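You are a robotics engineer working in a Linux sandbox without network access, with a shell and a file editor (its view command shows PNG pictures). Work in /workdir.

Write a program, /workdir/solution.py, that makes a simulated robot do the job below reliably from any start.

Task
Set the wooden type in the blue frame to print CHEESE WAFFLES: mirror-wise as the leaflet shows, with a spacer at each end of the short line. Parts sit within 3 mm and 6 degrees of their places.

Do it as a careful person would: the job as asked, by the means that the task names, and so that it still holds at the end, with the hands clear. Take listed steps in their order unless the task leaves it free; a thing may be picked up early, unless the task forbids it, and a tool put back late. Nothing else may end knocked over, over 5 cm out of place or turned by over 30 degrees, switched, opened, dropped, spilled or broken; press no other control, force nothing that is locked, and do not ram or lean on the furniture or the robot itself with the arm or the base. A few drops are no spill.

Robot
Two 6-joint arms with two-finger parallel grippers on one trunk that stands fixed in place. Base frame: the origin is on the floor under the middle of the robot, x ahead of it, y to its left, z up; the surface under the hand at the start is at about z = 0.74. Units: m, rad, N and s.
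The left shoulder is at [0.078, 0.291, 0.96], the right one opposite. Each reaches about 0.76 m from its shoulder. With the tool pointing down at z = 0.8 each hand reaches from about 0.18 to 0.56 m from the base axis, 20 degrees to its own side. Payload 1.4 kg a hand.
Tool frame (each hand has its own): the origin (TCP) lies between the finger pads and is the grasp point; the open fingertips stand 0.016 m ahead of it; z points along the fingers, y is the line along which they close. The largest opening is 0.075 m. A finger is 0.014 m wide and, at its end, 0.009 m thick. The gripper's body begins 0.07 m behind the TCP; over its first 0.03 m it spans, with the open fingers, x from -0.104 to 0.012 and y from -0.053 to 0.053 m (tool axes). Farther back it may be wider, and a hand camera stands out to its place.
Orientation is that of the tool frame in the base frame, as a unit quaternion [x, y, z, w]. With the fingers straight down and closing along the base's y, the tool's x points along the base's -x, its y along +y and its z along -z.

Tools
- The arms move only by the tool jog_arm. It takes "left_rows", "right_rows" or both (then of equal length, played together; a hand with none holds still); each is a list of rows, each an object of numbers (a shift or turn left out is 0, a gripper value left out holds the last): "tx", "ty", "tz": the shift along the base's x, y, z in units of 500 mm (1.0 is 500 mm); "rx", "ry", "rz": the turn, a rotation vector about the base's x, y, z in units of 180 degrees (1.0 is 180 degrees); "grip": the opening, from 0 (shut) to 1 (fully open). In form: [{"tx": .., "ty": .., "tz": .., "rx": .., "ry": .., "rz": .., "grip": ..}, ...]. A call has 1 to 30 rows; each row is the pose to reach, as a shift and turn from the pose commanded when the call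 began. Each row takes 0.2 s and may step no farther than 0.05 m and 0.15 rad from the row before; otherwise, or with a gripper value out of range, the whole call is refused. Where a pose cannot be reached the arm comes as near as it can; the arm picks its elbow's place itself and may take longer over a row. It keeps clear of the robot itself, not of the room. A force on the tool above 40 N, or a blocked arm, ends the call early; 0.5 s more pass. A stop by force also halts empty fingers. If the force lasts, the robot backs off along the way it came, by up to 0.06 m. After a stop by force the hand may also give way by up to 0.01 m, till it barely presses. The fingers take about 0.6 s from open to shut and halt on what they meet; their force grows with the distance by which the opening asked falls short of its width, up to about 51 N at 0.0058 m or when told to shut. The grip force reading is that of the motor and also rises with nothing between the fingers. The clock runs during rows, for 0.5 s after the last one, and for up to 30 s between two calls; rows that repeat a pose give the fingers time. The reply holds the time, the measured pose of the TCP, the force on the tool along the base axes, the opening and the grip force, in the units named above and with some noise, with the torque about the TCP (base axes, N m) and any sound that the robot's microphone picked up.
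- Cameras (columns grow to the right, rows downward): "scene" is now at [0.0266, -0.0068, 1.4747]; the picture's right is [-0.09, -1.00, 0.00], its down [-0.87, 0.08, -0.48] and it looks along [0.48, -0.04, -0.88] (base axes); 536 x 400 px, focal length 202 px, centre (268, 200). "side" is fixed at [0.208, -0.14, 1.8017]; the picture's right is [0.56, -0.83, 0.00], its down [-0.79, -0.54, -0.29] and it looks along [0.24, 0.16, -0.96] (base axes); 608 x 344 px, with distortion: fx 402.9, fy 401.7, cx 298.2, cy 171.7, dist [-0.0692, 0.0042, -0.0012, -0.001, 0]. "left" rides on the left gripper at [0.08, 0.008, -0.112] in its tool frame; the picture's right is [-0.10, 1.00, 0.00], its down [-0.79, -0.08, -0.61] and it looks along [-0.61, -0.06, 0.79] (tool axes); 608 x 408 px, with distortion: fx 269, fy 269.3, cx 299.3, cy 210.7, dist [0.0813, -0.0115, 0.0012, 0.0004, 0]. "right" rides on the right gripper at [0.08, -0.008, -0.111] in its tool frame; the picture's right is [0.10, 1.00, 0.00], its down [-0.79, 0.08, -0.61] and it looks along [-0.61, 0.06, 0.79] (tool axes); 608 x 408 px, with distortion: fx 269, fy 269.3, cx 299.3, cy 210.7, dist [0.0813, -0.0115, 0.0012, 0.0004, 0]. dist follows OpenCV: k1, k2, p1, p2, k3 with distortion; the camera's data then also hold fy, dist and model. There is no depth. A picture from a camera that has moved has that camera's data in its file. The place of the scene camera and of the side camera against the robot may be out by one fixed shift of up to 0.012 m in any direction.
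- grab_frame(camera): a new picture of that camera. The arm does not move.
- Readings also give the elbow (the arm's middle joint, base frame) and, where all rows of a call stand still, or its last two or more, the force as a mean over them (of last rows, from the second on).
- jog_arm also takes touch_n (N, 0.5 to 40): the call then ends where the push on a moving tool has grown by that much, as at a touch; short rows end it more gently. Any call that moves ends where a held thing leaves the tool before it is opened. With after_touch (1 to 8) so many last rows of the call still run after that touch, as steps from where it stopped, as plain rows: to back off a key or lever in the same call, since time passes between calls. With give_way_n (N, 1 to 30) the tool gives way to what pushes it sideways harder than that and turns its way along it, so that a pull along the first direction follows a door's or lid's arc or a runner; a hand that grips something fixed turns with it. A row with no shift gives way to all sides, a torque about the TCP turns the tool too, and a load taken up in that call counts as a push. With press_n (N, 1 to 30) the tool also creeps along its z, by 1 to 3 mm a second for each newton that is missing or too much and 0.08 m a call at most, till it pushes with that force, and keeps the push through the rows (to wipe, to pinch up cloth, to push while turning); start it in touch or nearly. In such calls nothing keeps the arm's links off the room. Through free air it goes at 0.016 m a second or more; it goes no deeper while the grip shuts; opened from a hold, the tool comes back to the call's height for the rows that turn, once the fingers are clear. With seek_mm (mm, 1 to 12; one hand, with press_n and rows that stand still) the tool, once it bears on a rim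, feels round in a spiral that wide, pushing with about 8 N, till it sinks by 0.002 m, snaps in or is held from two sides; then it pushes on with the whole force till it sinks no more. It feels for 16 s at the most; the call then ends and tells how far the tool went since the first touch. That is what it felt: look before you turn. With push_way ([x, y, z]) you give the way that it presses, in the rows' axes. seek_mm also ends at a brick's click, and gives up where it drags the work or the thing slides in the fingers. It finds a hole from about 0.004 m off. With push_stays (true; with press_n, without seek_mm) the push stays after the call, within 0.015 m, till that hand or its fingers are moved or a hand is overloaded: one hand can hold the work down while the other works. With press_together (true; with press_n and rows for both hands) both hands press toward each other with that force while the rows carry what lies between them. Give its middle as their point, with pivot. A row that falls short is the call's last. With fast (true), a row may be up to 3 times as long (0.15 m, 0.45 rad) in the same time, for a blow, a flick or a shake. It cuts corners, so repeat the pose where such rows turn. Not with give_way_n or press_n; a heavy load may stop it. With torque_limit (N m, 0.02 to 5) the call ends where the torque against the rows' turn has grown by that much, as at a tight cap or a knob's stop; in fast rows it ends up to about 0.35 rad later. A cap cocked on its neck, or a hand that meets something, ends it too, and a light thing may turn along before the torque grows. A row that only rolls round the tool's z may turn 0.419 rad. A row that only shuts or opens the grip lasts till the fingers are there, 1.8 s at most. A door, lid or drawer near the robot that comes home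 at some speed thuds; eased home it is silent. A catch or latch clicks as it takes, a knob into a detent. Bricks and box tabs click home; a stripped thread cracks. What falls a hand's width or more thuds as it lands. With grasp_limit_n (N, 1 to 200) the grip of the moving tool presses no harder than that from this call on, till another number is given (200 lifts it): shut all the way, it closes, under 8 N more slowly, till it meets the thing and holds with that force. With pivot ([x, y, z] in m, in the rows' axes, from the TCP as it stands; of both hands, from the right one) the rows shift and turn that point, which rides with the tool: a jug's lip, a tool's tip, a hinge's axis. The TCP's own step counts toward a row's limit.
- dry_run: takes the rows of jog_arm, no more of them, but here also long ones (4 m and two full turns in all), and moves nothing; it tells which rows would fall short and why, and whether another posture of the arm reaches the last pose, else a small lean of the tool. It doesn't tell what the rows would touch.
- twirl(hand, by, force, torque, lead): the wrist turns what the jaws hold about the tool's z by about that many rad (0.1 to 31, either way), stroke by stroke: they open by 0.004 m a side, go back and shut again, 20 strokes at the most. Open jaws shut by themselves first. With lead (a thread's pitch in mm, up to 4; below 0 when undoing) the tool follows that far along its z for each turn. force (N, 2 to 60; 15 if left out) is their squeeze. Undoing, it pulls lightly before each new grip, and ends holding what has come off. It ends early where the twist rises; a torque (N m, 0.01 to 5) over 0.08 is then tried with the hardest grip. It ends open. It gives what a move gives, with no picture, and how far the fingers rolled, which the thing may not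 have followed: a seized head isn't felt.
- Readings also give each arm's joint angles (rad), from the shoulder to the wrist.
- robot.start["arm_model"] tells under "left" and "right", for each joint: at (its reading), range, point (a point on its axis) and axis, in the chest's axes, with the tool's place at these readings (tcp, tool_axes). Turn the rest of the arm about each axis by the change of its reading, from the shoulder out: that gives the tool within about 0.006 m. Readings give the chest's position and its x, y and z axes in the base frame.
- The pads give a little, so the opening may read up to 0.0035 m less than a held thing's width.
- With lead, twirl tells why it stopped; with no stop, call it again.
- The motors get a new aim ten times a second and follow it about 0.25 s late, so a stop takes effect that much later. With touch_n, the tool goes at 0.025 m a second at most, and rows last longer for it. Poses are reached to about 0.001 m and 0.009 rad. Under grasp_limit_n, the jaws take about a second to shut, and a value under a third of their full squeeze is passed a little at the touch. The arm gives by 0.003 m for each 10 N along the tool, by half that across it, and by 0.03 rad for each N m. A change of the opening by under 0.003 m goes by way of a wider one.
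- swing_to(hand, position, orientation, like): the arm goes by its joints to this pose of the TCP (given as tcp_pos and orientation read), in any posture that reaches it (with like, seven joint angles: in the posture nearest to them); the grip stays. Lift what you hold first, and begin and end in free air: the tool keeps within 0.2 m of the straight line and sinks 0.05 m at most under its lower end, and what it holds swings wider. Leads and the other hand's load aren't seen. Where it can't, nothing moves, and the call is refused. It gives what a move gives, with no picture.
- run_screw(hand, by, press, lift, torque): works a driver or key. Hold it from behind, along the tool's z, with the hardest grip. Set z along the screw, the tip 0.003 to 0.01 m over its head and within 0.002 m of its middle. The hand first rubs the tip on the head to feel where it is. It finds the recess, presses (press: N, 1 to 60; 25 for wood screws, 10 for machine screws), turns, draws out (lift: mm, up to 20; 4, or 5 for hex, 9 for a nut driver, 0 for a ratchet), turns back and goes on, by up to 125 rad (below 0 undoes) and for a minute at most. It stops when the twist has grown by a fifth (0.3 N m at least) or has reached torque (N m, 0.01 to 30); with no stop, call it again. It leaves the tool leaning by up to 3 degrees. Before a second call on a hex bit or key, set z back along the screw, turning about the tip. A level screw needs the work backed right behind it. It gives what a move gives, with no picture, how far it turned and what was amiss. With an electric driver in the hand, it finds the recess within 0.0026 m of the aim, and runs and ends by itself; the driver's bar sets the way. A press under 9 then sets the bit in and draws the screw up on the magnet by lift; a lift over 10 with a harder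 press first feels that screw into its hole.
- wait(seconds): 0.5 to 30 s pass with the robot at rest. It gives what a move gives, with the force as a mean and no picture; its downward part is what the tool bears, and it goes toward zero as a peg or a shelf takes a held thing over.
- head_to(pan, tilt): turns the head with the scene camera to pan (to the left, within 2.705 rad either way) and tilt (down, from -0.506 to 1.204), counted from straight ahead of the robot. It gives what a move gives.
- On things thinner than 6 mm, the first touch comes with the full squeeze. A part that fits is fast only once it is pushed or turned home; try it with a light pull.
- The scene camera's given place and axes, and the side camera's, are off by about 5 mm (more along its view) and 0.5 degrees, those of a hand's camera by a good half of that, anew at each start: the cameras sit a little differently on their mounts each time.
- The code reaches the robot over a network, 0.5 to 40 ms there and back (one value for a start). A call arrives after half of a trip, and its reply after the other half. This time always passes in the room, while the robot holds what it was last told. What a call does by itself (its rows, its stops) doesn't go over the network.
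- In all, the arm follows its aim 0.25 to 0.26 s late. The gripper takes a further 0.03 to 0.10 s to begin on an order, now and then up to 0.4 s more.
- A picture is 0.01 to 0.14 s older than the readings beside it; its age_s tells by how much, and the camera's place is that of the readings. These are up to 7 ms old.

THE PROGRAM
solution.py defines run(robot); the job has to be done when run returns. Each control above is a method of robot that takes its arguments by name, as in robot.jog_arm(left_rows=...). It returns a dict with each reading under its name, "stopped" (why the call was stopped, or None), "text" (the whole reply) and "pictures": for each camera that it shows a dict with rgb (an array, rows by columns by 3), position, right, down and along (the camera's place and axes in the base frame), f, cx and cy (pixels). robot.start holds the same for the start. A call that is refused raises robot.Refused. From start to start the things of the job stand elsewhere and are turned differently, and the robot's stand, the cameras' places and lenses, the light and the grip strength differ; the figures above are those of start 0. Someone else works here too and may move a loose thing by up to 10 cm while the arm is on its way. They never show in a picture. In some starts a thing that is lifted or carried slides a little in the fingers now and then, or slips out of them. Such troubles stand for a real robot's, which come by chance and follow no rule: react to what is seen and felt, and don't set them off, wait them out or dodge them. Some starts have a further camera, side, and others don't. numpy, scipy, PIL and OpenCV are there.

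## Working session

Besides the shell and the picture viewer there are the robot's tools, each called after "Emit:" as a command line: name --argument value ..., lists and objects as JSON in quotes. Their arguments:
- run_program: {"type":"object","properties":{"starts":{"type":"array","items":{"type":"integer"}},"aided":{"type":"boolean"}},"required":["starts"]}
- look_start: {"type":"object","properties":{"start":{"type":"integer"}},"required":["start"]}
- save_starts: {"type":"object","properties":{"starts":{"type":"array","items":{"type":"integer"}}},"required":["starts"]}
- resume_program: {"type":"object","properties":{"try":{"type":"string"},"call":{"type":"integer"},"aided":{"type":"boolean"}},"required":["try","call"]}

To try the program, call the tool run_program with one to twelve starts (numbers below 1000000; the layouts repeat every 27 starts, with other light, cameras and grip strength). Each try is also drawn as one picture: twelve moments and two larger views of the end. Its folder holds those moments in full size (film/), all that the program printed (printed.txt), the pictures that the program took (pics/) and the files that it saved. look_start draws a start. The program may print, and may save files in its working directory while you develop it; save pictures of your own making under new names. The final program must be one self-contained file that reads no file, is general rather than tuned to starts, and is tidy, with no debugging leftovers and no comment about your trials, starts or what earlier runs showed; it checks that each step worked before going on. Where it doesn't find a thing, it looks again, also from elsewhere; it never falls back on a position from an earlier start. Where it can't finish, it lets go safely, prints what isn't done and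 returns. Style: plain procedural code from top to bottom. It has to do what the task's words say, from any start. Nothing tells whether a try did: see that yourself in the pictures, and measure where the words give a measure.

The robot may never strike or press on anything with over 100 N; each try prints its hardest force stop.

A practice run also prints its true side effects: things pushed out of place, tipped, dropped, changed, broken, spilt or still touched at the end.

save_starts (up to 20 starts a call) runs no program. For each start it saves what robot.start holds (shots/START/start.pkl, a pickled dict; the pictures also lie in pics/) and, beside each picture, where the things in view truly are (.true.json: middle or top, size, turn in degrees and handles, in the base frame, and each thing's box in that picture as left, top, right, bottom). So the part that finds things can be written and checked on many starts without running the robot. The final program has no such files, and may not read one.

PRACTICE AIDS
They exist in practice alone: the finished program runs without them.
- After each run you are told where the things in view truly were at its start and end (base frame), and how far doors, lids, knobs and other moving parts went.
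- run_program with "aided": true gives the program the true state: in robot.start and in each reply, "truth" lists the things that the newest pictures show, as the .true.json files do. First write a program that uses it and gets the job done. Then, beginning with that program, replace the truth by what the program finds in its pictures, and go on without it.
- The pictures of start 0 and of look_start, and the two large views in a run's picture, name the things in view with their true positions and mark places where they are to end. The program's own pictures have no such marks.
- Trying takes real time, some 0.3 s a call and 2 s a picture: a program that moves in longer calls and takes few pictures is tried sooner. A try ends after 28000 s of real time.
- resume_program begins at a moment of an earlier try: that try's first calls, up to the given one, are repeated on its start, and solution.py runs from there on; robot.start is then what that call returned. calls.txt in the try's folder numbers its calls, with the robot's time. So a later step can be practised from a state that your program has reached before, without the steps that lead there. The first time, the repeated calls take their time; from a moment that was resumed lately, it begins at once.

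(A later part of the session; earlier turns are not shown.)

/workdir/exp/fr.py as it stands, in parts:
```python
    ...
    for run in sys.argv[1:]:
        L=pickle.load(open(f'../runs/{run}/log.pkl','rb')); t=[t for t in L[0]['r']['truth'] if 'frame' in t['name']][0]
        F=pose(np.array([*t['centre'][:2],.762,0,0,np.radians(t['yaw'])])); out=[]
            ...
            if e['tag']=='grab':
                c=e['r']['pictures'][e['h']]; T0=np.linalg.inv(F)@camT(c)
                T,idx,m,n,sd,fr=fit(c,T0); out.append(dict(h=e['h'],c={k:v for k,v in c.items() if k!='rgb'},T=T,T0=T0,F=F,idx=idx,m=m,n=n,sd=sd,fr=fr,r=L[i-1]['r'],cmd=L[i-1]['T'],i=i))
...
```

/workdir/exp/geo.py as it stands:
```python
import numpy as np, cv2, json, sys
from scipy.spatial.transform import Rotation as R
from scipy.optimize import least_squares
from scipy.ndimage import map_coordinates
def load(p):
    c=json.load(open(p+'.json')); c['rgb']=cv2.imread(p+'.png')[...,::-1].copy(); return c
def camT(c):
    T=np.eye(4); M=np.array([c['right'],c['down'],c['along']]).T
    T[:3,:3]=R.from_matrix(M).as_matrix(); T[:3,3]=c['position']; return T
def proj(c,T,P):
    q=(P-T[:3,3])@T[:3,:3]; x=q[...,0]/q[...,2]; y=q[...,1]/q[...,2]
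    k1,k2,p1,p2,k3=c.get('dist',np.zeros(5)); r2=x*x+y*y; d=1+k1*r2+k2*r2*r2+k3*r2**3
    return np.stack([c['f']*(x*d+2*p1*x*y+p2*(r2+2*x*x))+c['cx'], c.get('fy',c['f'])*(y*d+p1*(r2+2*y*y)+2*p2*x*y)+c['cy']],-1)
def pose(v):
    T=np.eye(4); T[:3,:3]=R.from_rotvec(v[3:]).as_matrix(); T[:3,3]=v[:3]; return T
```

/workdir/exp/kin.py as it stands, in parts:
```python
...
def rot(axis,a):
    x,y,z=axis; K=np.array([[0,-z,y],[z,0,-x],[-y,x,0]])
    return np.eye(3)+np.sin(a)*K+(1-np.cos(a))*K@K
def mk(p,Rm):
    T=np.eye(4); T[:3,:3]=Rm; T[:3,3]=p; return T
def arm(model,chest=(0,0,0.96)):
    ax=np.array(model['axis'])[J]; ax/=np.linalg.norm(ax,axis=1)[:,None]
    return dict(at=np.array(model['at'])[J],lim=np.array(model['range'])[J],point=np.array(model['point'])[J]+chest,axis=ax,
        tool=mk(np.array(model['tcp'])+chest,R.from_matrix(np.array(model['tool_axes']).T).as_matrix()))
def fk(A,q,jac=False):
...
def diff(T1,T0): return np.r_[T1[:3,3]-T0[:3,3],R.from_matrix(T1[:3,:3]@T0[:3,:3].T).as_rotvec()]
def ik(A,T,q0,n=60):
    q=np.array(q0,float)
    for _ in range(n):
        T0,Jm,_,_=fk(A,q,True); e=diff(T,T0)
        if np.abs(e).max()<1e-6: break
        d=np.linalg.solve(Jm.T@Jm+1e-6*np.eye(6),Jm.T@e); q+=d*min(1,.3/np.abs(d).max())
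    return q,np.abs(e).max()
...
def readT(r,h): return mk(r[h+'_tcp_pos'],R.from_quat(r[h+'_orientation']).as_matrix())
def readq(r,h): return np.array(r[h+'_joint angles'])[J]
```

```bash
cd /workdir/exp; cat > a3.py <<'EOF'
from geo import *
from kin import *
import pickle
np.set_printoptions(precision=1,suppress=True,linewidth=200)
for run in ['005_start0','005_start26']:
  am,out_=pickle.load(open(f'fit_{run}.pkl','rb'))
  for h in ['left','right']:
    out=[o for o in out_ if o['fr']>.9 and o['h']==h and len(o['idx'])>250]; A=arm(am[h]); F=out[0]['F']
    Xs=[np.linalg.inv(readT(o['r'],h))@camT(o['c']) for o in out]
    X=mk(np.mean([x[:3,3] for x in Xs],0),R.from_matrix([x[:3,:3] for x in Xs]).mean().as_matrix())
    D=np.array([diff(x,X) for x in Xs])
    print(run,h,len(out),'handeye',X[:3,3]*1e3,'spread',D.std(0)*1e3)
    Q=[];E=[];DQ=[];S=[]
    for o in out:
        q,_=ik(A,camT(o['c'])@np.linalg.inv(X),readq(o['r'],h)); Tt=F@o['T']@np.linalg.inv(X)
        qt,_=ik(A,Tt,q); qc,_=ik(A,o['cmd'],q); Q.append(q);E.append(Tt);DQ.append(qt-q);S.append(qc-q)
    Q=np.array(Q);DQ=np.array(DQ);S=np.array(S)
    print(' dq mean',DQ.mean(0)*1e3,'sd',DQ.std(0)*1e3)
    def grav(q):
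        T,Jm,ax,pt=fk(A,q,True); g=np.array([0,0,-9.8]); tau=np.zeros(6)
        for m,p,k in((1.4,(pt[1]+pt[2])/2,2),(1.0,(pt[2]+pt[3])/2,3),(.45,pt[3],4),(.4,pt[5],5),(.7,T[:3,3]+T[:3,:3]@[-.035,0,-.085],6)):
            for i in range(k): tau[i]+=ax[i]@np.cross(p-pt[i],m*g)
        return tau
    G=np.array([grav(q) for q in Q])
    for name,mask in(('offs',[0,0,0]),('offs+sag',[1,0,0]),('offs+sag+play(cmd)',[1,1,0]),('offs+sag+play(grav)',[1,0,1]),('all',[1,1,1])):
        def res(x,full=False):
            r=[]
            for q,Tt,g,s in zip(Q,E,G,S):
                Tm=pose(np.r_[x[12:14],0,0,0,x[14]])@fk(A,q+x[:6]+mask[0]*x[15:21]*g+mask[1]*x[21:27]*np.tanh(s/.005)+mask[2]*x[27:33]*np.tanh(g/.05))@pose(x[6:12])
                r.append(diff(Tt,Tm))
            r=np.array(r)
            if full: return r
            return np.r_[(r/[.001,.001,.001,.004,.004,.004]).ravel(),x[:6]/.05,x[6:9]/.003,x[9:12]/.006,x[12:14]/.001,x[14]/.005,x[15:21]/.05,x[21:]/.02]
        s=least_squares(res,np.zeros(33)); r=res(s.x,True); x=s.x*1e3
        print('  ',name,r.std(0)*1e3,'\n       off',x[:6],'X',x[6:12],'sag',x[15:21],'play',x[21:27],x[27:33])
EOF
python3 a3.py
```

```text
005_start0 left 29 handeye [  80.4    8.  -112.1] spread [0.9 0.9 0.9 2.4 1.6 3.7]
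 dq mean [ 10.8 -13.9  14.9 -17.   12.5  -0.6] sd [ 5.7 13.5 22.6 17.2  6.1 14.7]
   offs [ 1.7  1.9  1.6  6.4  6.7 15.7] 
       off [ 11.    6.3  10.1 -31.    7.5 -10.3] X [ 0.4  2.4 -7.  -4.5 -4.4 -0.3] sag [0. 0. 0. 0. 0. 0.] play [0. 0. 0. 0. 0. 0.] [0. 0. 0. 0. 0. 0.]
   offs+sag [ 1.5  1.9  1.6  6.5  6.7 15.7] 
       off [ 10.6  -8.1   5.  -21.7   7.2  -9.7] X [ 0.6  2.5 -3.7 -4.7 -4.8 -0.3] sag [-0.   1.  -0.3 23.8 16.5  8.5] play [0. 0. 0. 0. 0. 0.] [0. 0. 0. 0. 0. 0.]
   offs+sag+play(cmd) [1.2 1.3 1.4 5.7 6.1 8.2] 
       off [  9.4 -14.7 -20.5 -18.3   8.3  -8. ] X [ 0.8  2.6 -3.5 -4.3 -5.6 -0.3] sag [-0.   1.7  4.2  6.9  6.  -7.2] play [ -4.1  -1.3   1.   -3.4  -3.8 -13.1] [0. 0. 0. 0. 0. 0.]
   offs+sag+play(grav) [ 1.5  1.9  1.6  6.5  6.6 15.6] 
       off [ 10.5  -7.7   9.2 -21.9   7.   -9.4] X [ 0.7  2.6 -3.6 -5.  -4.4 -0.3] sag [ 0.   1.  -1.3 30.5 -0.3  1.8] play [ 0. -0. -0. -0.  0.  0.] [ 0.  -1.2  1.5 -1.6  2.   6.8]
   all [1.2 1.3 1.5 5.7 5.9 8.1] 
       off [  9.2 -14.   -6.  -18.9   8.1  -7.8] X [ 0.9  2.7 -3.4 -4.7 -5.4 -0.4] sag [ 0.   1.8  1.7 19.9 -6.1 -1.8] play [ -4.1  -1.1   1.5  -3.1  -3.8 -13.2] [-0.  -2.2 -1.  -3.   1.5 -6. ]
005_start0 right 22 handeye [  80.6   -8.1 -111.5] spread [0.9 1.1 1.1 1.5 1.3 3. ]
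 dq mean [ -2.3  39.1 -54.4  46.4  42.6 -37.8] sd [ 7.4 20.4 35.8 21.3  8.4 19.1]
   offs [ 1.2  1.5  1.7  7.9  7.1 14.4] 
       off [ -5.9   9.6  17.2   2.8  44.3 -28.4] X [-1.8 -4.4 -5.3 -2.4  5.9  0.4] sag [0. 0. 0. 0. 0. 0.] play [0. 0. 0. 0. 0. 0.] [0. 0. 0. 0. 0. 0.]
   offs+sag [ 1.2  1.5  1.5  7.1  6.7 14.4] 
       off [ -0.1  43.1  45.   20.8  45.3 -27. ] X [-1.6 -4.4 -2.2 -3.2  6.1  0.4] sag [ -0.   -2.5 -11.   31.7  14.5  26.7] play [0. 0. 0. 0. 0. 0.] [0. 0. 0. 0. 0. 0.]
   offs+sag+play(cmd) [1.  1.4 1.3 6.3 6.4 6.3] 
       off [ -1.1  22.7  -3.1  26.5  44.9 -22.7] X [-1.1 -4.6 -0.7 -2.5  5.8  0.5] sag [ 0.  -0.3 -2.4 18.3  1.4 17.7] play [ -3.2  -3.8  -1.9  -3.7  -3.3 -13.8] [0. 0. 0. 0. 0. 0.]
   offs+sag+play(grav) [ 1.2  1.5  1.4  7.1  6.6 14.3] 
       off [  0.   38.5  40.6  21.5  45.1 -27.5] X [-1.5 -4.4 -2.2 -3.   6.   0.4] sag [  0.   -2.6 -11.5  15.2  23.6   7.2] play [ 0.  0.  0.  0. -0.  0.] [ 0.   6.2  6.5  2.5 -1.6 22.4]
   all [1.  1.3 1.2 6.2 6.2 6.1] 
       off [ -0.7  19.9   1.7  28.6  44.7 -23.2] X [-1.1 -4.7 -0.6 -2.3  5.8  0.5] sag [ -0.   -0.3  -3.1 -19.9  10.4   5. ] play [ -3.4  -3.8   2.4  -4.   -3.4 -13.7] [-0.   3.2  0.3  5.4 -1.7 17.7]
005_start26 left 30 handeye [  80.2    7.6 -112.1] spread [1.  1.  0.7 2.9 2.9 6.5]
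 dq mean [-9.2 12.9 -4.3  6.1 -3.6 36.7] sd [ 7.2 15.7 24.3 19.  12.8 35.5]
   offs [ 2.8  2.3  2.5 13.  14.5 34.8] 
       off [-21.    1.   56.1 -41.1  -4.8  31.4] X [-1.  -2.9 -9.5 -1.2 -0.9  0.1] sag [0. 0. 0. 0. 0. 0.] play [0. 0. 0. 0. 0. 0.] [0. 0. 0. 0. 0. 0.]
   offs+sag [ 2.7  2.4  2.7 11.7 12.6 34.6] 
       off [-19.9  13.4 149.8 -19.4  -2.8  32.1] X [-0.5 -2.9 -3.7  0.3 -0.6  0. ] sag [  0.   -1.3 -22.7  42.7  75.3 165.5] play [0. 0. 0. 0. 0. 0.] [0. 0. 0. 0. 0. 0.]
   offs+sag+play(cmd) [ 2.1  2.   2.2  9.2  7.7 18.9] 
       off [-21.2 -23.2  13.2  -5.3  -3.9  32.4] X [-0.1 -3.1 -1.4 -0.3 -2.8  0.1] sag [-0.   2.2  2.6  2.2 52.2 86.7] play [ -3.5  -3.6   1.2  -8.7  -7.1 -30.1] [0. 0. 0. 0. 0. 0.]
   offs+sag+play(grav) [ 2.6  2.4  2.7 11.6 12.  33.2] 
       off [-20.2  10.8 145.  -17.5  -2.4  34.4] X [-0.8 -2.9 -3.6  0.8 -2.6  0. ] sag [ -0.   -1.3 -26.1  18.8 106.5  39.2] play [ 0. -0.  0. -0.  0. -0.] [ -0.    1.7  23.2   4.9  -4.6 122.5]
   all [ 2.1  2.   2.2  9.1  7.3 18.3] 
       off [-21.2 -19.7  13.6  -3.3  -3.6  33.7] X [-0.5 -3.2 -1.4  0.2 -4.8  0.1] sag [  0.    2.1   2.1 -15.6  88.1  21.1] play [ -3.1  -3.7   0.9  -9.1  -7.2 -29.3] [-0.  -3.2  2.2  3.4 -5.2 66.9]
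005_start26 right 29 handeye [  80.6   -7.9 -111.4] spread [1.  1.1 0.9 2.1 2.8 8.9]
 dq mean [-46.8  47.9 -77.4 103.6 -35.8  -5.6] sd [10.8 15.1 26.7 18.8 11.6 39.6]
   offs [ 1.6  2.2  3.8 13.  10.3 45. ] 
       off [-57.1  10.8  26.2  39.7 -36.   11.2] X [ 4.1 -1.4 -9.8 -1.7 -3.2  0.4] sag [0. 0. 0. 0. 0. 0.] play [0. 0. 0. 0. 0. 0.] [0. 0. 0. 0. 0. 0.]
   offs+sag [ 1.6  2.3  3.8 11.   8.9 44.9] 
       off [-57.   31.2  58.1  59.8 -37.1  10.9] X [ 4.4 -1.5 -4.9 -0.8 -3.   0.4] sag [  0.   -1.9 -10.4  19.8  62.3 -59.6] play [0. 0. 0. 0. 0. 0.] [0. 0. 0. 0. 0. 0.]
   offs+sag+play(cmd) [ 1.6  2.   3.7  7.4  9.3 11.1] 
       off [-61.5   6.7 -21.4  66.  -35.9   3. ] X [ 5.5 -1.2 -3.6 -2.3 -2.1  0.3] sag [ 0.   0.3  5.5 -0.  41.7 10.6] play [ -2.2  -1.2   3.1  -5.6  -5.6 -44.3] [0. 0. 0. 0. 0. 0.]
   offs+sag+play(grav) [ 1.6  2.2  3.8 10.8  8.4 44.8] 
       off [-56.8  25.5  34.6  61.  -36.5  10.4] X [ 4.2 -1.3 -4.6 -1.5 -3.9  0.4] sag [ -0.   -1.8  -7.1  48.2  86.5 -22.1] play [ 0.  0. -0. -0.  0.  0.] [ -0.    4.1   5.5  -4.2  -4.7 -70.1]
   all [ 1.6  2.   3.7  7.5  8.9 11.1] 
       off [-61.6   4.8 -29.7  66.4 -35.5   3.1] X [ 5.2 -1.1 -3.7 -2.3 -3.3  0.2] sag [ 0.   0.5  8.4  1.4 68.6  4.1] play [ -1.9  -1.4   4.4  -5.6  -6.2 -44.3] [ 0.   0.8 -4.8 -0.7 -5.8 13.2]
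```

View /workdir/view/a.png

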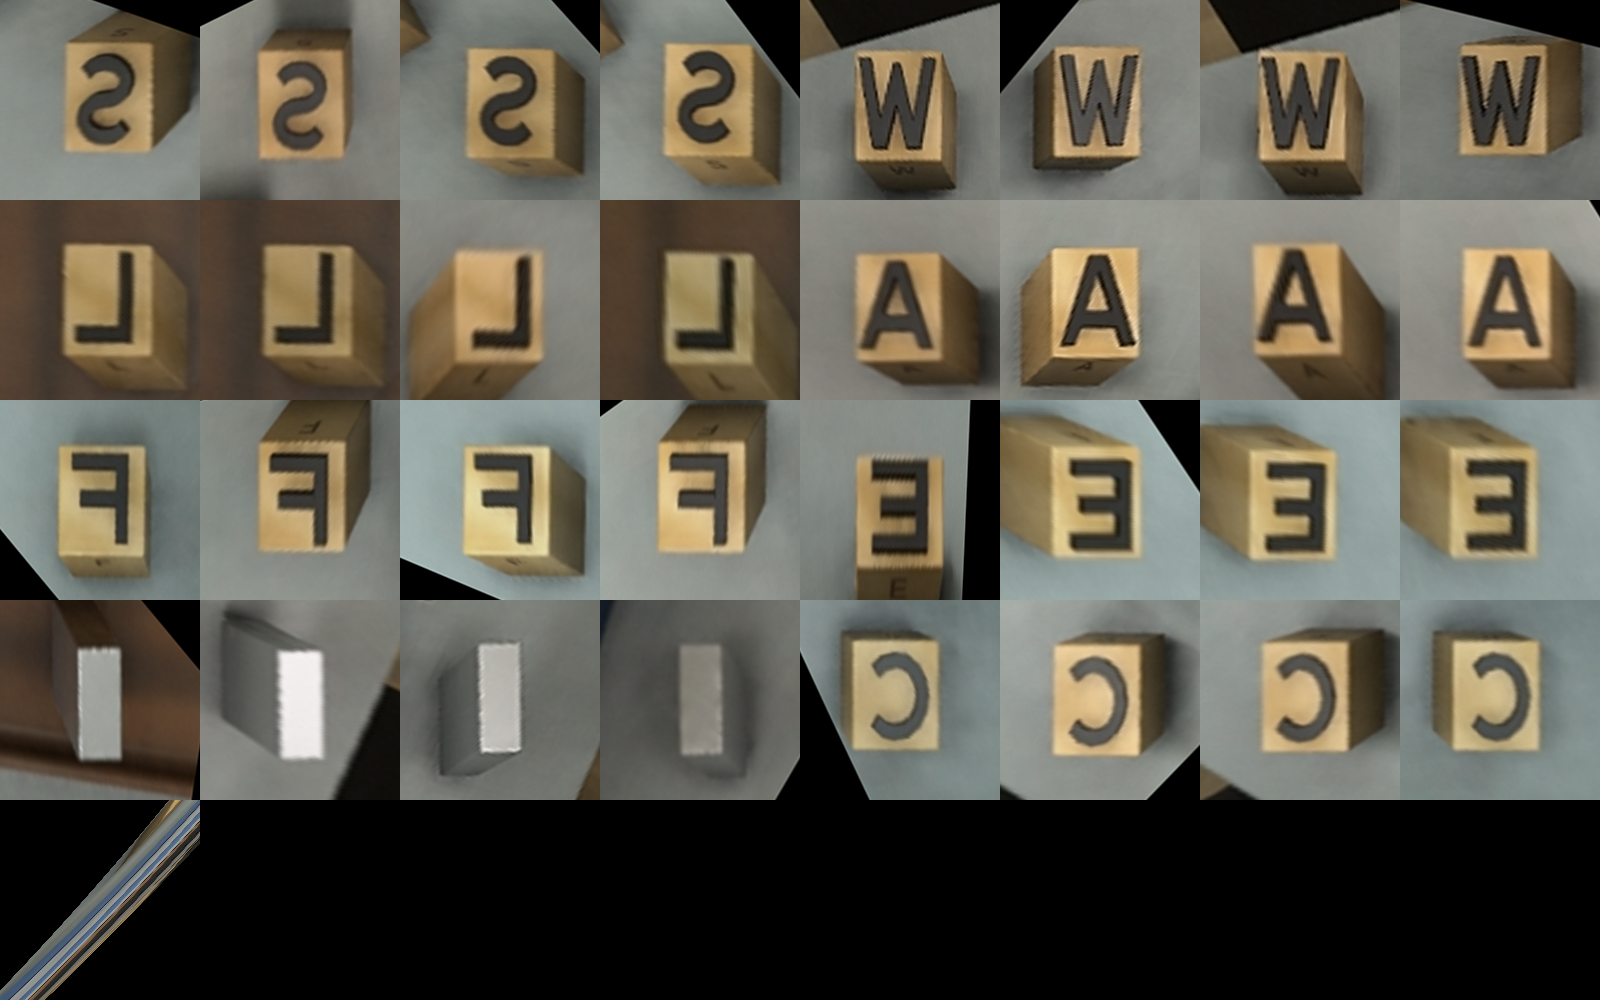

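```bash
cd /workdir/exp; cat > g2.py <<'EOF'
from geo import *
import pickle
run='005_start26'
L=pickle.load(open(f'../runs/{run}/log.pkl','rb')); _,out=pickle.load(open(f'fit_{run}.pkl','rb'))
out=[o for o in out if o['fr']>.93]
def patch(o,P):
    m=proj(o['c'],o['T'],P).astype(np.float32); im=cv2.remap(L[o['i']]['r']['pictures'][o['h']]['rgb'],m[...,0],m[...,1],cv2.INTER_CUBIC).astype(np.float32)
    im[(m[...,1]>172)|(m[...,1]<2)|(m[...,0]<2)|(m[...,0]>605)]=np.nan; return im
X,Y=np.meshgrid(np.arange(-.1,.1,.00025),np.arange(.064,-.064,-.00025))
top=np.nanmedian([patch(o,np.stack([X,Y,0*X],-1)) for o in out[::2]],0)
sides=[]
for n,ext,half in(((0,1),.058,.1),((0,-1),.058,.1),((1,0),.094,.1),((-1,0),.094,.1)):
    U,Z=np.meshgrid(np.arange(-half,half,.00025),np.arange(.004,-.028,-.00025))
    P=np.stack([n[0]*ext-n[1]*U,n[1]*ext+n[0]*U,Z],-1)
    os_=sorted(out,key=lambda o:-((o['T'][:2,3]@n-ext)/o['T'][2,3]))[:6]
    print([round((o['T'][:2,3]@n-ext)/o['T'][2,3],2) for o in os_])
    ims=[]
    for o in os_[:3]:
        m=proj(o['c'],o['T'],P).astype(np.float32); ims.append(cv2.remap(L[o['i']]['r']['pictures'][o['h']]['rgb'],m[...,0],m[...,1],cv2.INTER_CUBIC))
    sides.append(ims[0])
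cv2.imwrite('../view/a.png',np.hstack([np.nan_to_num(top),np.vstack(sides)[:512]])[...,::-1])
EOF
python3 g2.py 2>/dev/null
```

```text
[np.float64(0.23), np.float64(0.22), np.float64(0.11), np.float64(0.09), np.float64(0.08), np.float64(0.03)]
[np.float64(1.06), np.float64(0.65), np.float64(0.64), np.float64(0.45), np.float64(0.36), np.float64(0.29)]
[np.float64(0.9), np.float64(0.74), np.float64(0.27), np.float64(0.23), np.float64(0.16), np.float64(0.1)]
[np.float64(0.13), np.float64(0.12), np.float64(0.12), np.float64(0.12), np.float64(0.1), np.float64(0.09)]
```

View /workdir/view/a.png

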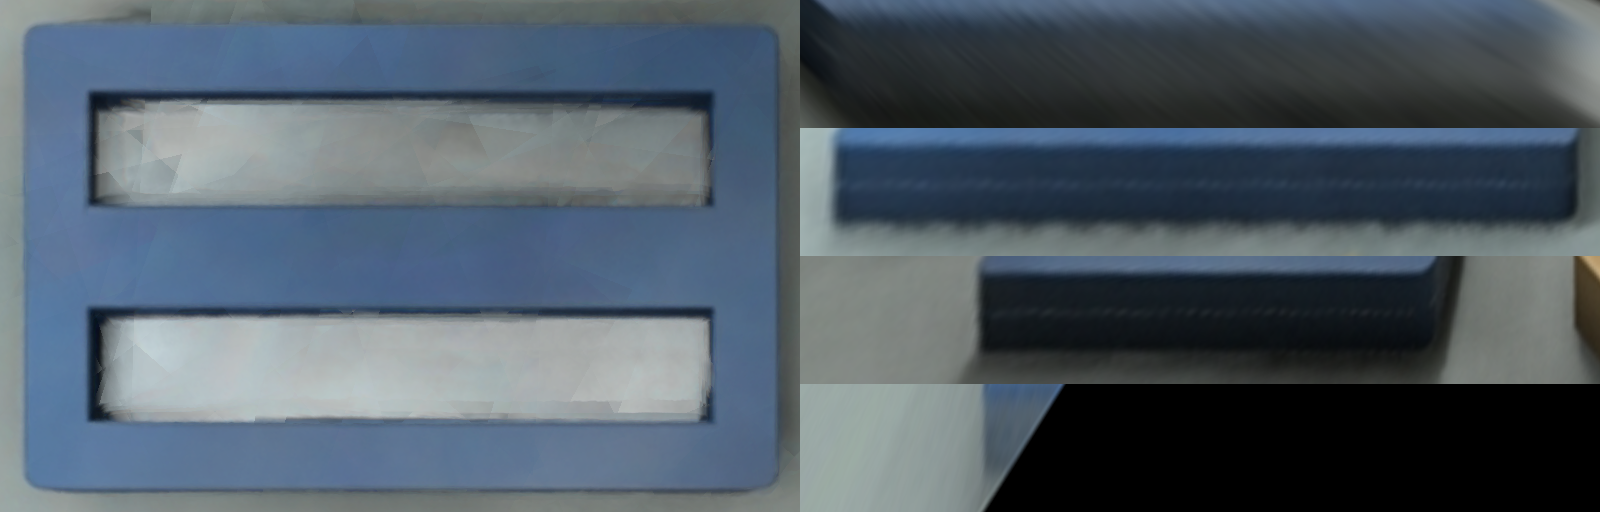

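```bash
cd /workdir/exp; cat > m2.py <<'EOF'
from geo import *
np.set_printoptions(precision=3,suppress=True)
S=load('../shots/0/pics/000_side'); C=load('../shots/0/pics/000_scene')
z=lambda p:(np.array(p)+.5)/2.5-.5
def tri(a,b):
    s=least_squares(lambda P:np.r_[proj(S,camT(S),P)-z(a),proj(C,camT(C),P)-z(b)],[.4,0,.8]); return s.x,s.fun.round(1)
def on(c,a,h):
    return least_squares(lambda P:proj(c,camT(c),np.r_[P,h])-z(a),[.4,0]).x
print('TL',tri((886,113),(582,239))); print('TR',tri((1322,290),(843,197)))
print('BL',on(C,(619,423),.74),'BR',on(S,(1160,505),.74),'table corner',tri((1425,388),(895,273)),on(S,(1425,388),.74),'right edge',on(S,(1195,858),.74))
print('plate back-left',tri((85,622),(215,937)))
for h in(.86,.88): print(h,on(S,(248,426),h),on(C,(330,668),h),on(C,(900,617),h),on(C,(1087,837),h))
print('trays',[on(S,p,.75) for p in[(945,517),(1093,612),(995,781),(722,378),(613,526),(476,432)]])
print('front edge',on(S,(0,150),.74),on(S,(900,790),.74),on(C,(300,633),.74),on(C,(900,583),.74))
print('kit',[on(S,p,.75) for p in[(372,125),(463,185),(250,272)]],on(C,(353,465),.75),on(C,(325,594),.75))
EOF
python3 m2.py
cat > v1.py <<'EOF'
from geo import *
import pickle
tiles=[]
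for s in [0,1,4,5,9,10,12,14,15,16,22,24]:
    d=pickle.load(open(f'../shots/{s}/start.pkl','rb')); c=d['pictures']['side']
    X,Y=np.meshgrid(np.arange(1.0,.05,-.003),np.arange(.7,-.8,-.003),indexing='ij')
    m=proj(c,camT(c),np.stack([X,Y,0*X+.745],-1)).astype(np.float32); im=cv2.remap(c['rgb'],m[...,0],m[...,1],cv2.INTER_CUBIC)
    for y in(.3,-.3): cv2.circle(im,(int((.7-y)/.003),int((1-.06)/.003)),int(.53/.003),(255,0,0),1)
    cv2.putText(im,str(s),(5,20),0,.7,(255,255,0),2); tiles.append(im)
cv2.imwrite('../view/a.png',np.vstack([np.hstack(tiles[i*4:i*4+4]) for i in range(3)])[...,::-1])
EOF
python3 v1.py
```

```text
TL (array([0.72 , 0.056, 1.019]), array([-0.2, -0.2,  0.5,  0.1]))
TR (array([ 0.792, -0.351,  1.015]), array([-0.3, -0.5,  0.9,  0.4]))
BL [0.601 0.035] BR [ 0.653 -0.383] table corner (array([ 0.937, -0.573,  0.761]), array([ 0.2,  0.4, -0.7, -0.4])) [ 0.952 -0.581] right edge [ 0.352 -0.586]
plate back-left (array([-0.056,  0.396,  0.913]), array([ 0.9,  0.1, -0.6,  0.2]))
0.86 [0.165 0.429] [0.178 0.382] [ 0.175 -0.305] [-0.063 -0.424]
0.88 [0.166 0.417] [0.173 0.369] [ 0.171 -0.295] [-0.061 -0.41 ]
trays [array([ 0.506, -0.193]), array([ 0.507, -0.375]), array([ 0.304, -0.376]), array([0.502, 0.093]), array([0.3  , 0.094]), array([0.299, 0.28 ])]
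front edge [0.246 1.021] [ 0.244 -0.303] [0.262 0.513] [ 0.256 -0.38 ]
kit [array([0.532, 0.632]), array([0.53 , 0.485]), array([0.301, 0.622])] [0.545 0.491] [0.315 0.484]
```

View /workdir/view/a.png

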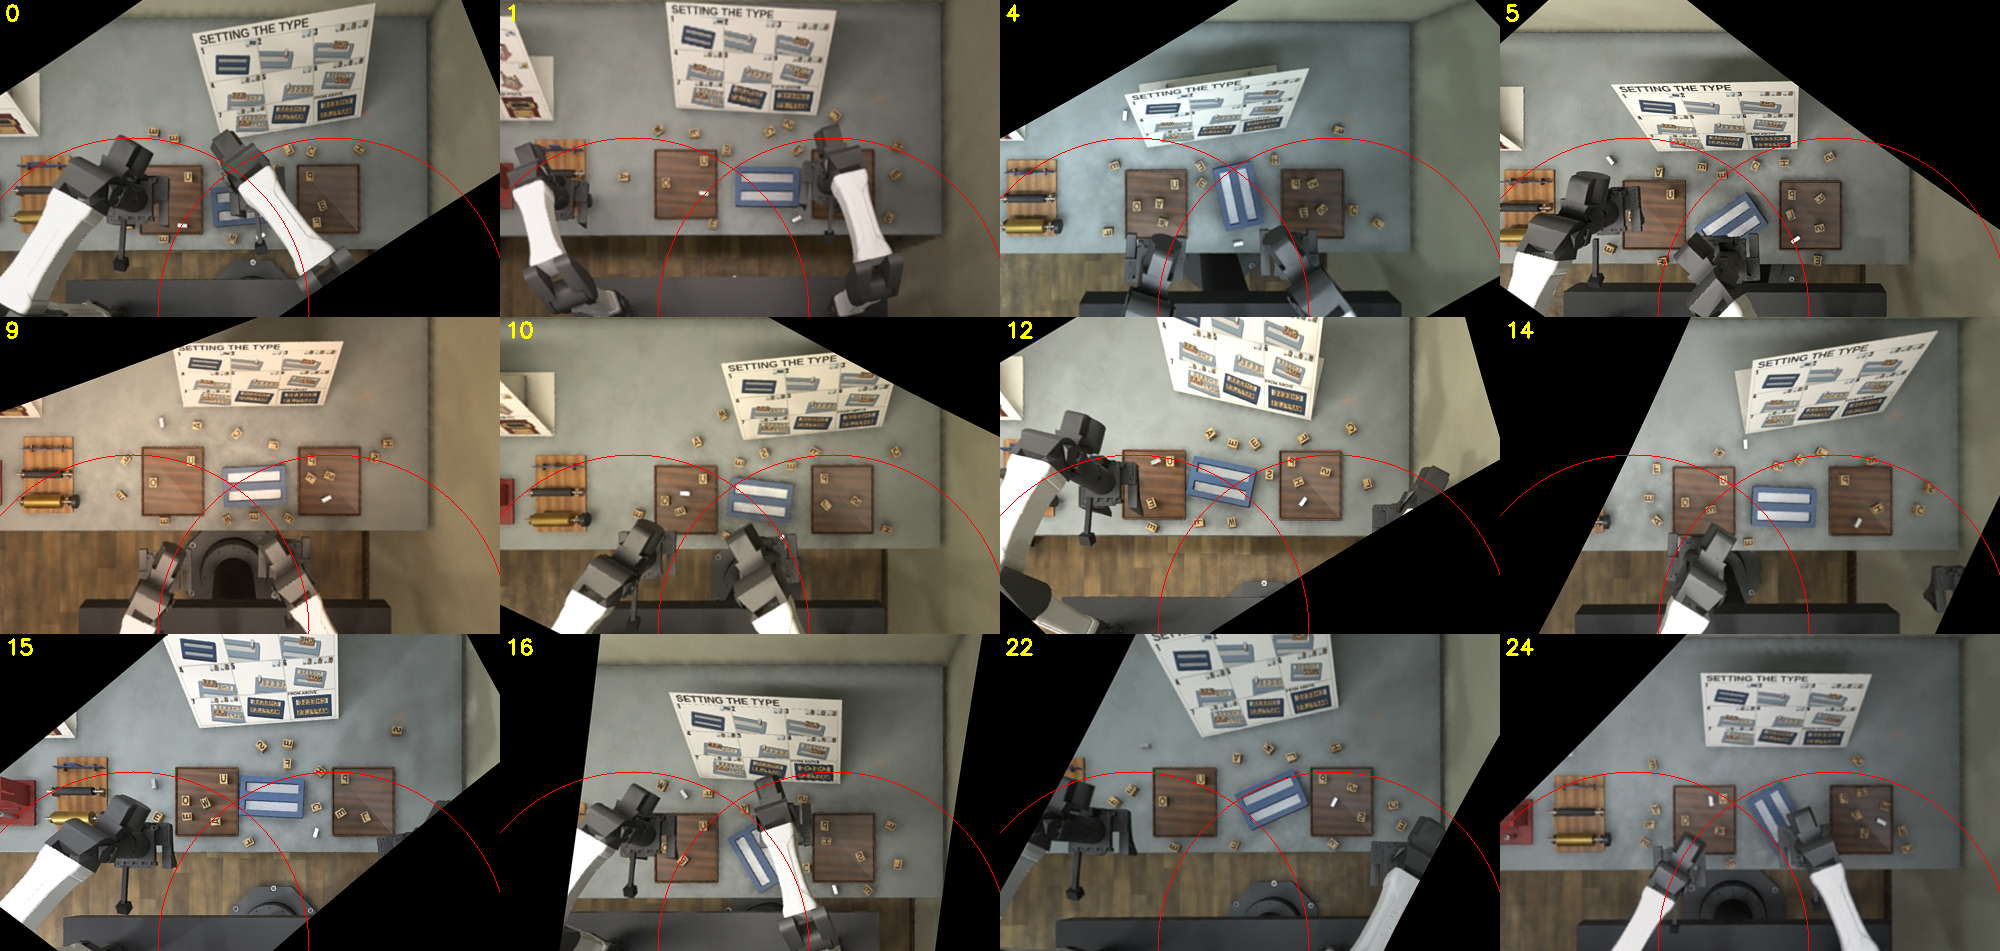

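```bash
cd /workdir/exp
cat > k1.py <<'EOF'
import pickle
from kin import *
from scipy.optimize import least_squares
np.set_printoptions(precision=5,suppress=True,linewidth=200)
def Rz(a): return rot([0,0,1],a)
def Ry(a): return rot([0,1,0],a)
def Rx(a): return rot([1,0,0],a)
def cfk(q,sg,p):
    bx,by,bz,sh,l1,l2,a2,l3,l4,off,o1,o4=p
    T=mk([bx,sg*by,bz],Rz(q[0]))@mk([sh,0,0],Ry(q[1]+o1))@mk([0,0,l1],Ry(q[2]+a2))@mk([0,0,l2],Ry(q[3]-a2-o1+o4))@mk([0,0,l3],Rx(q[4]-np.pi/2))@mk([0,0,l4],Rz(q[5]))@mk([off,0,0],np.eye(3))
    return T
D=[]
for run in ['005_start0','005_start26']:
    L=pickle.load(open(f'../runs/{run}/log.pkl','rb'))
    for e in L:
        if e['tag'] in('swing','step'):
            h=e['h']; D.append((h,readq(e['r'],h),readT(e['r'],h),run))
for h,sg in(('right',-1),('left',1)):
  best=None
  for s4 in(1,-1):
   for s5 in(1,-1):
    def res(p):
        out=[]
        for hh,q,T,run in D:
            if hh!=h: continue
            q=q.copy(); q[0]*=-sg; q[4]=np.pi/2+s4*(q[4]-np.pi/2); q[5]*=s5
            out.append(diff(T,cfk(q,sg,p)))
        return np.array(out).ravel()
    s=least_squares(res,[.06,.3,.96,.02,.264,.252,-.24,.074,.167,.043,0,0],max_nfev=15)
    if best is None or s.cost<best[0].cost: best=(s,s4,s5)
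  s=best[0]; print(h,best[1:],s.x,s.fun.reshape(-1,6).std(0)*1e3)
EOF
python3 k1.py
```

```text
right (1, 1) [ 0.06013  0.29985  0.95949  0.01995  0.26405  0.25214 -0.24104  0.07403  0.16623  0.04411 -0.0007  -0.00008] [0.62708 0.68211 0.63624 1.48552 1.40424 1.47499]
left (-1, -1) [ 0.05972  0.30016  0.95841  0.02043  0.26393  0.25204 -0.2458   0.07409  0.16583  0.04414  0.00014  0.00001] [0.58866 0.61124 0.62191 1.76219 1.33162 1.45732]
```

```bash
cd /workdir/exp; cat > k2.py <<'EOF'
import pickle
from kin import *
from geo import camT
np.set_printoptions(precision=1,suppress=True,linewidth=200)
L=pickle.load(open(f'../runs/005_start0/log.pkl','rb'))
s=L[0]['r']; A={h:arm(s['arm_model'][h]) for h in('left','right')}
k=0
for e in L:
    if e['tag']=='step' and k<24:
        k+=1; q=readq(e['r'],'right'); qi,_=ik(A['right'],readT(e['r'],'right'),q); print((qi-e['q'])*1e3,(qi-q)*1e3,e['r']['left_tcp_pos'],e['r']['left_orientation'],e['r']['left_joint angles'][:4])
for i,e in enumerate(L):
    if e['tag']=='gripgrab' and e['h']=='right':
        c=e['r']['pictures']['right']; print(c['position']*1e3,c['along']*1e3,c['age_s'],L[i-2]['r']['right_tcp_pos'],(np.linalg.inv(readT(L[i-2]['r'],'right'))@camT(c))[:3,3]*1e3)
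EOF
python3 k2.py
```

```text
[ -2.8 -17.2  21.4  -2.6   2.3   8.1] [-0.9 -4.8  5.3 -3.2  1.1  2.2] [0.2484, 0.4012, 0.9505] [-0.006, 1.0, 0.004, -0.01] [-0.401, -0.044, 0.0, 1.99]
[ -7.4 -12.9  14.6  -8.   -5.7  -5.5] [-3.5 -3.5  5.5 -0.7  0.1 -1.4] [0.2484, 0.4012, 0.9505] [-0.006, 1.0, 0.004, -0.01] [-0.401, -0.044, 0.0, 1.99]
[ -9.9 -13.   15.7 -19.1 -13.7 -17.1] [-3.1 -6.6  9.6 -5.7  0.1 -3.9] [0.2483, 0.4012, 0.9504] [-0.006, 1.0, 0.004, -0.01] [-0.401, -0.044, 0.0, 1.99]
[ -7.2   1.3  -3.2 -14.5 -17.6 -20.4] [-1.3  4.6 -6.3 -0.1  0.2 -1.3] [0.2483, 0.4012, 0.9504] [-0.006, 1.0, 0.004, -0.01] [-0.401, -0.044, 0.0, 1.99]
[ -5.3  -0.   -2.1  -8.3 -11.5 -17.3] [-1.5  2.3 -2.3  2.1 -0.7 -1.2] [0.2482, 0.4011, 0.9504] [-0.006, 1.0, 0.004, -0.01] [-0.401, -0.045, 0.0, 1.991]
[ -7.5   2.2  -7.6  -8.9 -15.7 -15.7] [-0.7  1.6 -4.8  2.4  1.1  1.4] [0.2482, 0.4011, 0.9503] [-0.006, 1.0, 0.004, -0.01] [-0.401, -0.045, 0.0, 1.991]
[ -2.2   4.2  -3.8 -14.3 -16.1 -13.4] [ 2.7  0.6 -3.   3.  -0.3 -0.3] [0.2481, 0.4011, 0.9503] [-0.006, 1.0, 0.004, -0.01] [-0.401, -0.045, 0.0, 1.991]
[ -6.5   5.4   1.  -16.  -16.4 -12.1] [-0.7 -1.2 -1.1  2.4  0.4  1. ] [0.2481, 0.4011, 0.9503] [-0.006, 1.0, 0.004, -0.01] [-0.401, -0.045, 0.0, 1.991]
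[ -5.7  10.5  -6.   -7.6 -13.  -13.9] [ 0.1  0.9 -5.2  2.8  1.8 -2.7] [0.2481, 0.4011, 0.9502] [-0.006, 1.0, 0.004, -0.01] [-0.401, -0.045, 0.0, 1.991]
[ -5.1   8.    2.  -14.6 -17.6 -16.3] [-0.2 -4.6  4.8 -1.2 -0.8 -0.1] [0.248, 0.4011, 0.9502] [-0.006, 1.0, 0.004, -0.01] [-0.401, -0.045, 0.0, 1.991]
[ -3.6  16.8   0.8 -13.  -12.9 -11.2] [-0.8  1.2 -6.3  6.3 -0.  -0.1] [0.248, 0.401, 0.9502] [-0.006, 1.0, 0.004, -0.01] [-0.401, -0.045, 0.0, 1.991]
[ -4.7  19.2   0.8 -14.7 -11.6 -14.9] [-0.9  2.6 -4.4  2.7  2.2  1.3] [0.2479, 0.401, 0.9502] [-0.006, 1.0, 0.004, -0.01] [-0.401, -0.045, 0.0, 1.991]
[-2.3 16.7  3.1 -4.4 -3.7 -3.4] [ 0.6  3.1 -5.1  2.9  0.1  0.8] [0.2479, 0.401, 0.9501] [-0.006, 1.0, 0.004, -0.01] [-0.401, -0.045, 0.0, 1.991]
[ 1.7 15.8  5.8  1.7  2.2  9.5] [ 1.5  5.2 -5.3  3.   0.   3.6] [0.2479, 0.401, 0.9501] [-0.006, 1.0, 0.003, -0.01] [-0.401, -0.045, 0.0, 1.993]
[ 3.4 11.1 11.   7.   8.6 17.2] [ 2.2  3.5 -3.2  0.3 -1.6  2.3] [0.2492, 0.4006, 0.9496] [-0.006, 1.0, 0.003, -0.01] [-0.401, -0.045, 0.0, 1.993]
[ 2.6  7.3 13.7 13.3 13.4 18. ] [-0.6  0.7 -3.5  3.6 -0.8  0.1] [0.2492, 0.4006, 0.9496] [-0.006, 1.0, 0.003, -0.01] [-0.401, -0.045, 0.0, 1.993]
[ 3.1 -0.6 23.8  4.3 14.4 18.1] [-1.1 -2.2  3.7 -1.3  0.2 -1.7] [0.2492, 0.4006, 0.9496] [-0.006, 1.0, 0.003, -0.01] [-0.401, -0.045, 0.0, 1.993]
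[ 5.9  1.  17.5  6.5 15.  19.3] [-1.3  2.4 -5.7  3.9 -1.2  0.5] [0.2491, 0.4005, 0.9495] [-0.006, 1.0, 0.003, -0.01] [-0.401, -0.045, 0.0, 1.993]
[ 9.2 -4.  26.   8.4 13.4 18.4] [ 1.1 -1.6 -0.1  2.8 -0.8  0.6] [0.2491, 0.4005, 0.9495] [-0.006, 1.0, 0.003, -0.01] [-0.401, -0.045, 0.0, 1.993]
[ 5.3 -6.8 32.5 -5.8 12.2 11.5] [-0.9 -1.5  3.3 -3.4  1.  -0.4] [0.2491, 0.4005, 0.9495] [-0.006, 1.0, 0.003, -0.011] [-0.401, -0.045, 0.0, 1.993]
[ 5.8 -9.8 35.6  1.9 10.6 12.3] [-1.3 -1.4  3.4 -3.7 -0.6 -1.6] [0.249, 0.4005, 0.9495] [-0.006, 1.0, 0.003, -0.011] [-0.401, -0.045, 0.0, 1.993]
[  5.3 -14.2  34.    9.7  10.8  16.2] [-2.8 -2.8  5.8 -1.9 -1.4 -3.6] [0.249, 0.4005, 0.9495] [-0.006, 1.0, 0.003, -0.011] [-0.401, -0.045, 0.0, 1.993]
[  8.4 -19.1  35.1   9.5  14.8  18.2] [ 0.2 -4.7  3.9 -0.1  0.6  1.3] [0.249, 0.4005, 0.9494] [-0.006, 1.0, 0.003, -0.011] [-0.401, -0.045, 0.0, 1.993]
[  9.4 -16.8  32.1  10.3  14.7  18.1] [ 0.3  0.5 -1.1  2.7 -1.4  0.2] [0.249, 0.4005, 0.9494] [-0.006, 1.0, 0.003, -0.011] [-0.401, -0.045, 0.0, 1.993]
[ 167.7 -414.2 1060.1] [ 607.8   62.4 -791.7] 0.021 [0.25, -0.4048, 0.9496] [  82.4   -9.1 -110.4]
[ 167.5 -414.4 1060.1] [ 607.8   61.6 -791.8] 0.042 [0.2498, -0.4051, 0.9496] [  82.6   -9.1 -110.3]
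[ 167.7 -414.1 1060.1] [ 607.6   62.4 -791.8] 0.029 [0.2499, -0.4047, 0.9496] [  82.5   -8.9 -110.3]
[ 167.6 -414.3 1060.1] [ 607.6   61.9 -791.9] 0.027 [0.2498, -0.405, 0.9495] [  82.5   -8.9 -110.4]
```

```bash
cd /workdir/exp; cat > core.py <<'EOF'
import numpy as np, cv2
from scipy.spatial.transform import Rotation
HANDS=('left','right'); SIDE={'left':1,'right':-1}
UPPER,FORE,BEND,WRIST,HAND,OFFSET=0.264,0.252,0.2415,0.074,0.166,0.044
LOW=np.array([-2.5,-1.53,0.45,-1.53,-1.53,-2.059]); HIGH=np.array([2.5,2.05,3.05,1.53,1.53,2.059])
def shift(x,y,z):
    T=np.eye(4); T[:3,3]=x,y,z; return T
def turn(axis,a):
    T=np.eye(4); i,j=(axis+1)%3,(axis+2)%3
    T[i,i]=T[j,j]=np.cos(a); T[j,i]=np.sin(a); T[i,j]=-np.sin(a); return T
def twist(v):
    T=np.eye(4); T[:3,:3]=cv2.Rodrigues(np.array(v[3:],float))[0]; T[:3,3]=v[:3]; return T
def untwist(T): return np.r_[T[:3,3],Rotation.from_matrix(T[:3,:3]).as_rotvec()]
def inv(T): return np.linalg.inv(T)
def apply(T,P): return np.asarray(P,float)@T[:3,:3].T+T[:3,3]
def step(T1,T0): return np.r_[T1[:3,3]-T0[:3,3],Rotation.from_matrix(T1[:3,:3]@T0[:3,:3].T).as_rotvec()]
def forward(hand,q):
    return (shift(.06,.3*SIDE[hand],.96)@turn(2,q[0])@shift(.02,0,0)@turn(1,q[1])@shift(0,0,UPPER)@turn(1,q[2]-BEND)@shift(0,0,FORE)
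        @turn(1,q[3]+BEND)@shift(0,0,WRIST)@turn(0,q[4])@shift(0,0,HAND)@turn(2,q[5])@shift(OFFSET,0,0))
def inverse(hand,T):
    x,z=T[...,:3,0],T[...,:3,2]
    w=T[...,:3,3]-OFFSET*x-HAND*z-[.06,.3*SIDE[hand],.96]
    q0=np.arctan2(w[...,1],w[...,0]); c,s=np.cos(q0),np.sin(q0)
    q4=np.arcsin(np.clip(s*z[...,0]-c*z[...,1],-1,1))
    p=np.arctan2(c*z[...,0]+s*z[...,1],z[...,2])%(2*np.pi)
    r=np.hypot(w[...,0],w[...,1])-.02-WRIST*np.sin(p); h=w[...,2]-WRIST*np.cos(p)
    e=np.arccos(np.clip((r*r+h*h-UPPER**2-FORE**2)/(2*UPPER*FORE),-1,1))
    q1=np.arctan2(r,h)-np.arctan2(FORE*np.sin(e),UPPER+FORE*np.cos(e))
    xr,xt=c*x[...,0]+s*x[...,1],c*x[...,1]-s*x[...,0]
    q5=np.arctan2(np.sin(q4)*(xr*np.sin(p)+x[...,2]*np.cos(p))+xt*np.cos(q4),xr*np.cos(p)-x[...,2]*np.sin(p))
    return np.stack([q0,q1,e+BEND,p-q1-e-BEND,q4,q5],-1)
def joints(r,hand):
    a=r[hand+'_joint angles']; s=-SIDE[hand]
    return np.array([s*a[0],a[1],a[3],a[4],s*(a[5]-np.pi/2),s*a[6]])
DOWN=np.diag([-1.,1,-1,1])
def toolpose(p,yaw,pitch=0,roll=0): return shift(*p)@turn(2,yaw)@DOWN@turn(1,pitch)@turn(0,roll)
def slack(q): return np.minimum(q-LOW,HIGH-q).min(-1)
EOF
cat > ../solution.py <<'EOF'
import numpy as np, pickle, sys
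sys.path.insert(0,'/workdir/exp')
from core import *
LOG=[]
def rec(tag,r,**k):
    r=dict(r); r.pop('text',None)
    if tag!='start': r.pop('truth',None)
    r['pictures']={c:{a:b for a,b in p.items()} for c,p in r['pictures'].items()}
    LOG.append(dict(tag=tag,r=r,**k)); return r
def run(robot):
    try: go(robot)
    finally: pickle.dump(LOG,open('log.pkl','wb'))
def go(robot):
    s=rec('start',robot.start); rng=np.random.default_rng(1)
    fr=[t for t in s['truth'] if 'frame' in t['name']][0]['centre']
    A={h:dict(q=joints(s,h),lead=np.array([[-7,-16,-38,-8,-15,-17],[7,36,3,15,15,17]])*1e-3) for h in HANDS}
    def swing(h,T):
        r=rec('swing',robot.swing_to(hand=h,position=T[:3,3].tolist(),orientation=Rotation.from_matrix(T[:3,:3]).as_quat().tolist()),h=h,T=T)
        A[h].update(cmd=T,q=joints(r,h))
    def move(h,goal,tag='move',n=None):
        a=A[h]; q0=a['q']; d=goal-q0; old=inverse(h,a['cmd'])-q0
        lead=np.where(np.abs(d)<.002,old,np.where(d>0,a['lead'][1],a['lead'][0]))
        if n is None:
            st=step(forward(h,goal),forward(h,q0)); n=int(max(np.linalg.norm(st[:3])/.025,np.abs(d).max()/.08,np.linalg.norm(st[3:])/.08))+2
        u=np.linspace(0,1,n+1)[1:]; w=np.minimum(1,np.arange(1,n+1)/2)
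        Ts=[forward(h,q0+d*(1-np.cos(np.pi*t))/2+old+(lead-old)*k) for t,k in zip(u,w)]
        Ts.append(Ts[-1])
        while Ts:
            part,Ts=Ts[:30],Ts[30:]
            rows=[dict(zip(['tx','ty','tz','rx','ry','rz'],(step(T,a['cmd'])/([.5]*3+[np.pi]*3)).tolist())) for T in part]
            r=robot.jog_arm(**{h+'_rows':rows,'fast':True} if n>3 else {h+'_rows':rows}); a['cmd']=part[-1]
        q=joints(r,h); qc=inverse(h,a['cmd']); rec(tag,r,h=h,goal=goal,q0=q0,qc=qc,q=q)
        for j in range(6):
            if abs(d[j])>.01: k=int(d[j]>0); a['lead'][k,j]+=.4*(qc[j]-q[j]-a['lead'][k,j])
        a['q']=q
    def look(h,tag='grab',**k): rec(tag,robot.grab_frame(camera=h),h=h,**k)
    for h in HANDS: swing(h,toolpose([.25,.35*SIDE[h],.95],0))
    for h in HANDS:
        n=0
        while n<14:
            T=toolpose([0,0,0],rng.uniform(-2.6,2.6),rng.uniform(-.3,.5),rng.normal(0,.1))
            hgt=rng.uniform(.06,.2); cd=T[:3,:3]@[-.35,0,.94]
            T[:3,3]=np.array(fr)+np.r_[rng.normal(0,.02,2),0]-cd*(hgt+.11)/-cd[2]-T[:3,:3]@[.08,0,-.112]
            q=inverse(h,T)
            if T[2,3]<.83 or slack(q)<.1 or T[0,3]<.28: continue
            move(h,q); look(h); n+=1
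            if n%2==0:
                for k in range(2):
                    T=forward(h,A[h]['q']); T=shift(*rng.normal(0,.003,3))@T@twist(np.r_[0,0,0,rng.normal(0,.015,3)])
                    move(h,inverse(h,T),'fine',2); look(h)
        for t in s['truth']+EXTRA:
            p=np.array(t['centre'])
            if 'frame' in t['name'] or (p[1]-fr[1])*SIDE[h]<0: continue
            got=0
            for k in range(200):
                T=toolpose([0,0,0],rng.uniform(-2.6,2.6),rng.uniform(0,.4))
                T[:3,3]=p+[0,0,.075]+T[:3,:3]@[-.02,0,0]
                q=inverse(h,T); cam=apply(T,[.12,0,-.13]); body=apply(T,[-.11,0,-.09])
                if slack(q)<.1 or min(cam[0],body[0])<.22 or max(cam[0],body[0])>fr[0]+.2 or min(cam[1],body[1])<fr[1]-.47: continue
                move(h,q); look(h,'close',thing=t); got+=1
                if got==(3 if t['name'][7] in 'houpl' else 1): break
        swing(h,toolpose([.25,.35*SIDE[h],.95],0))
EXTRA=[dict(name='letter u block',centre=[.462,.129,.757]),dict(name='letter p block',centre=[.465,-.225,.757]),dict(name='letter o block',centre=[.385,.24,.757])]
EOF
python3 -c "
from core import *
q=np.array([.3,.7,1.2,1.1,.2,-1.3]); print(inverse('left',forward('left',q)))"
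```

```text
[ 0.3  0.7  1.2  1.1  0.2 -1.3]
```

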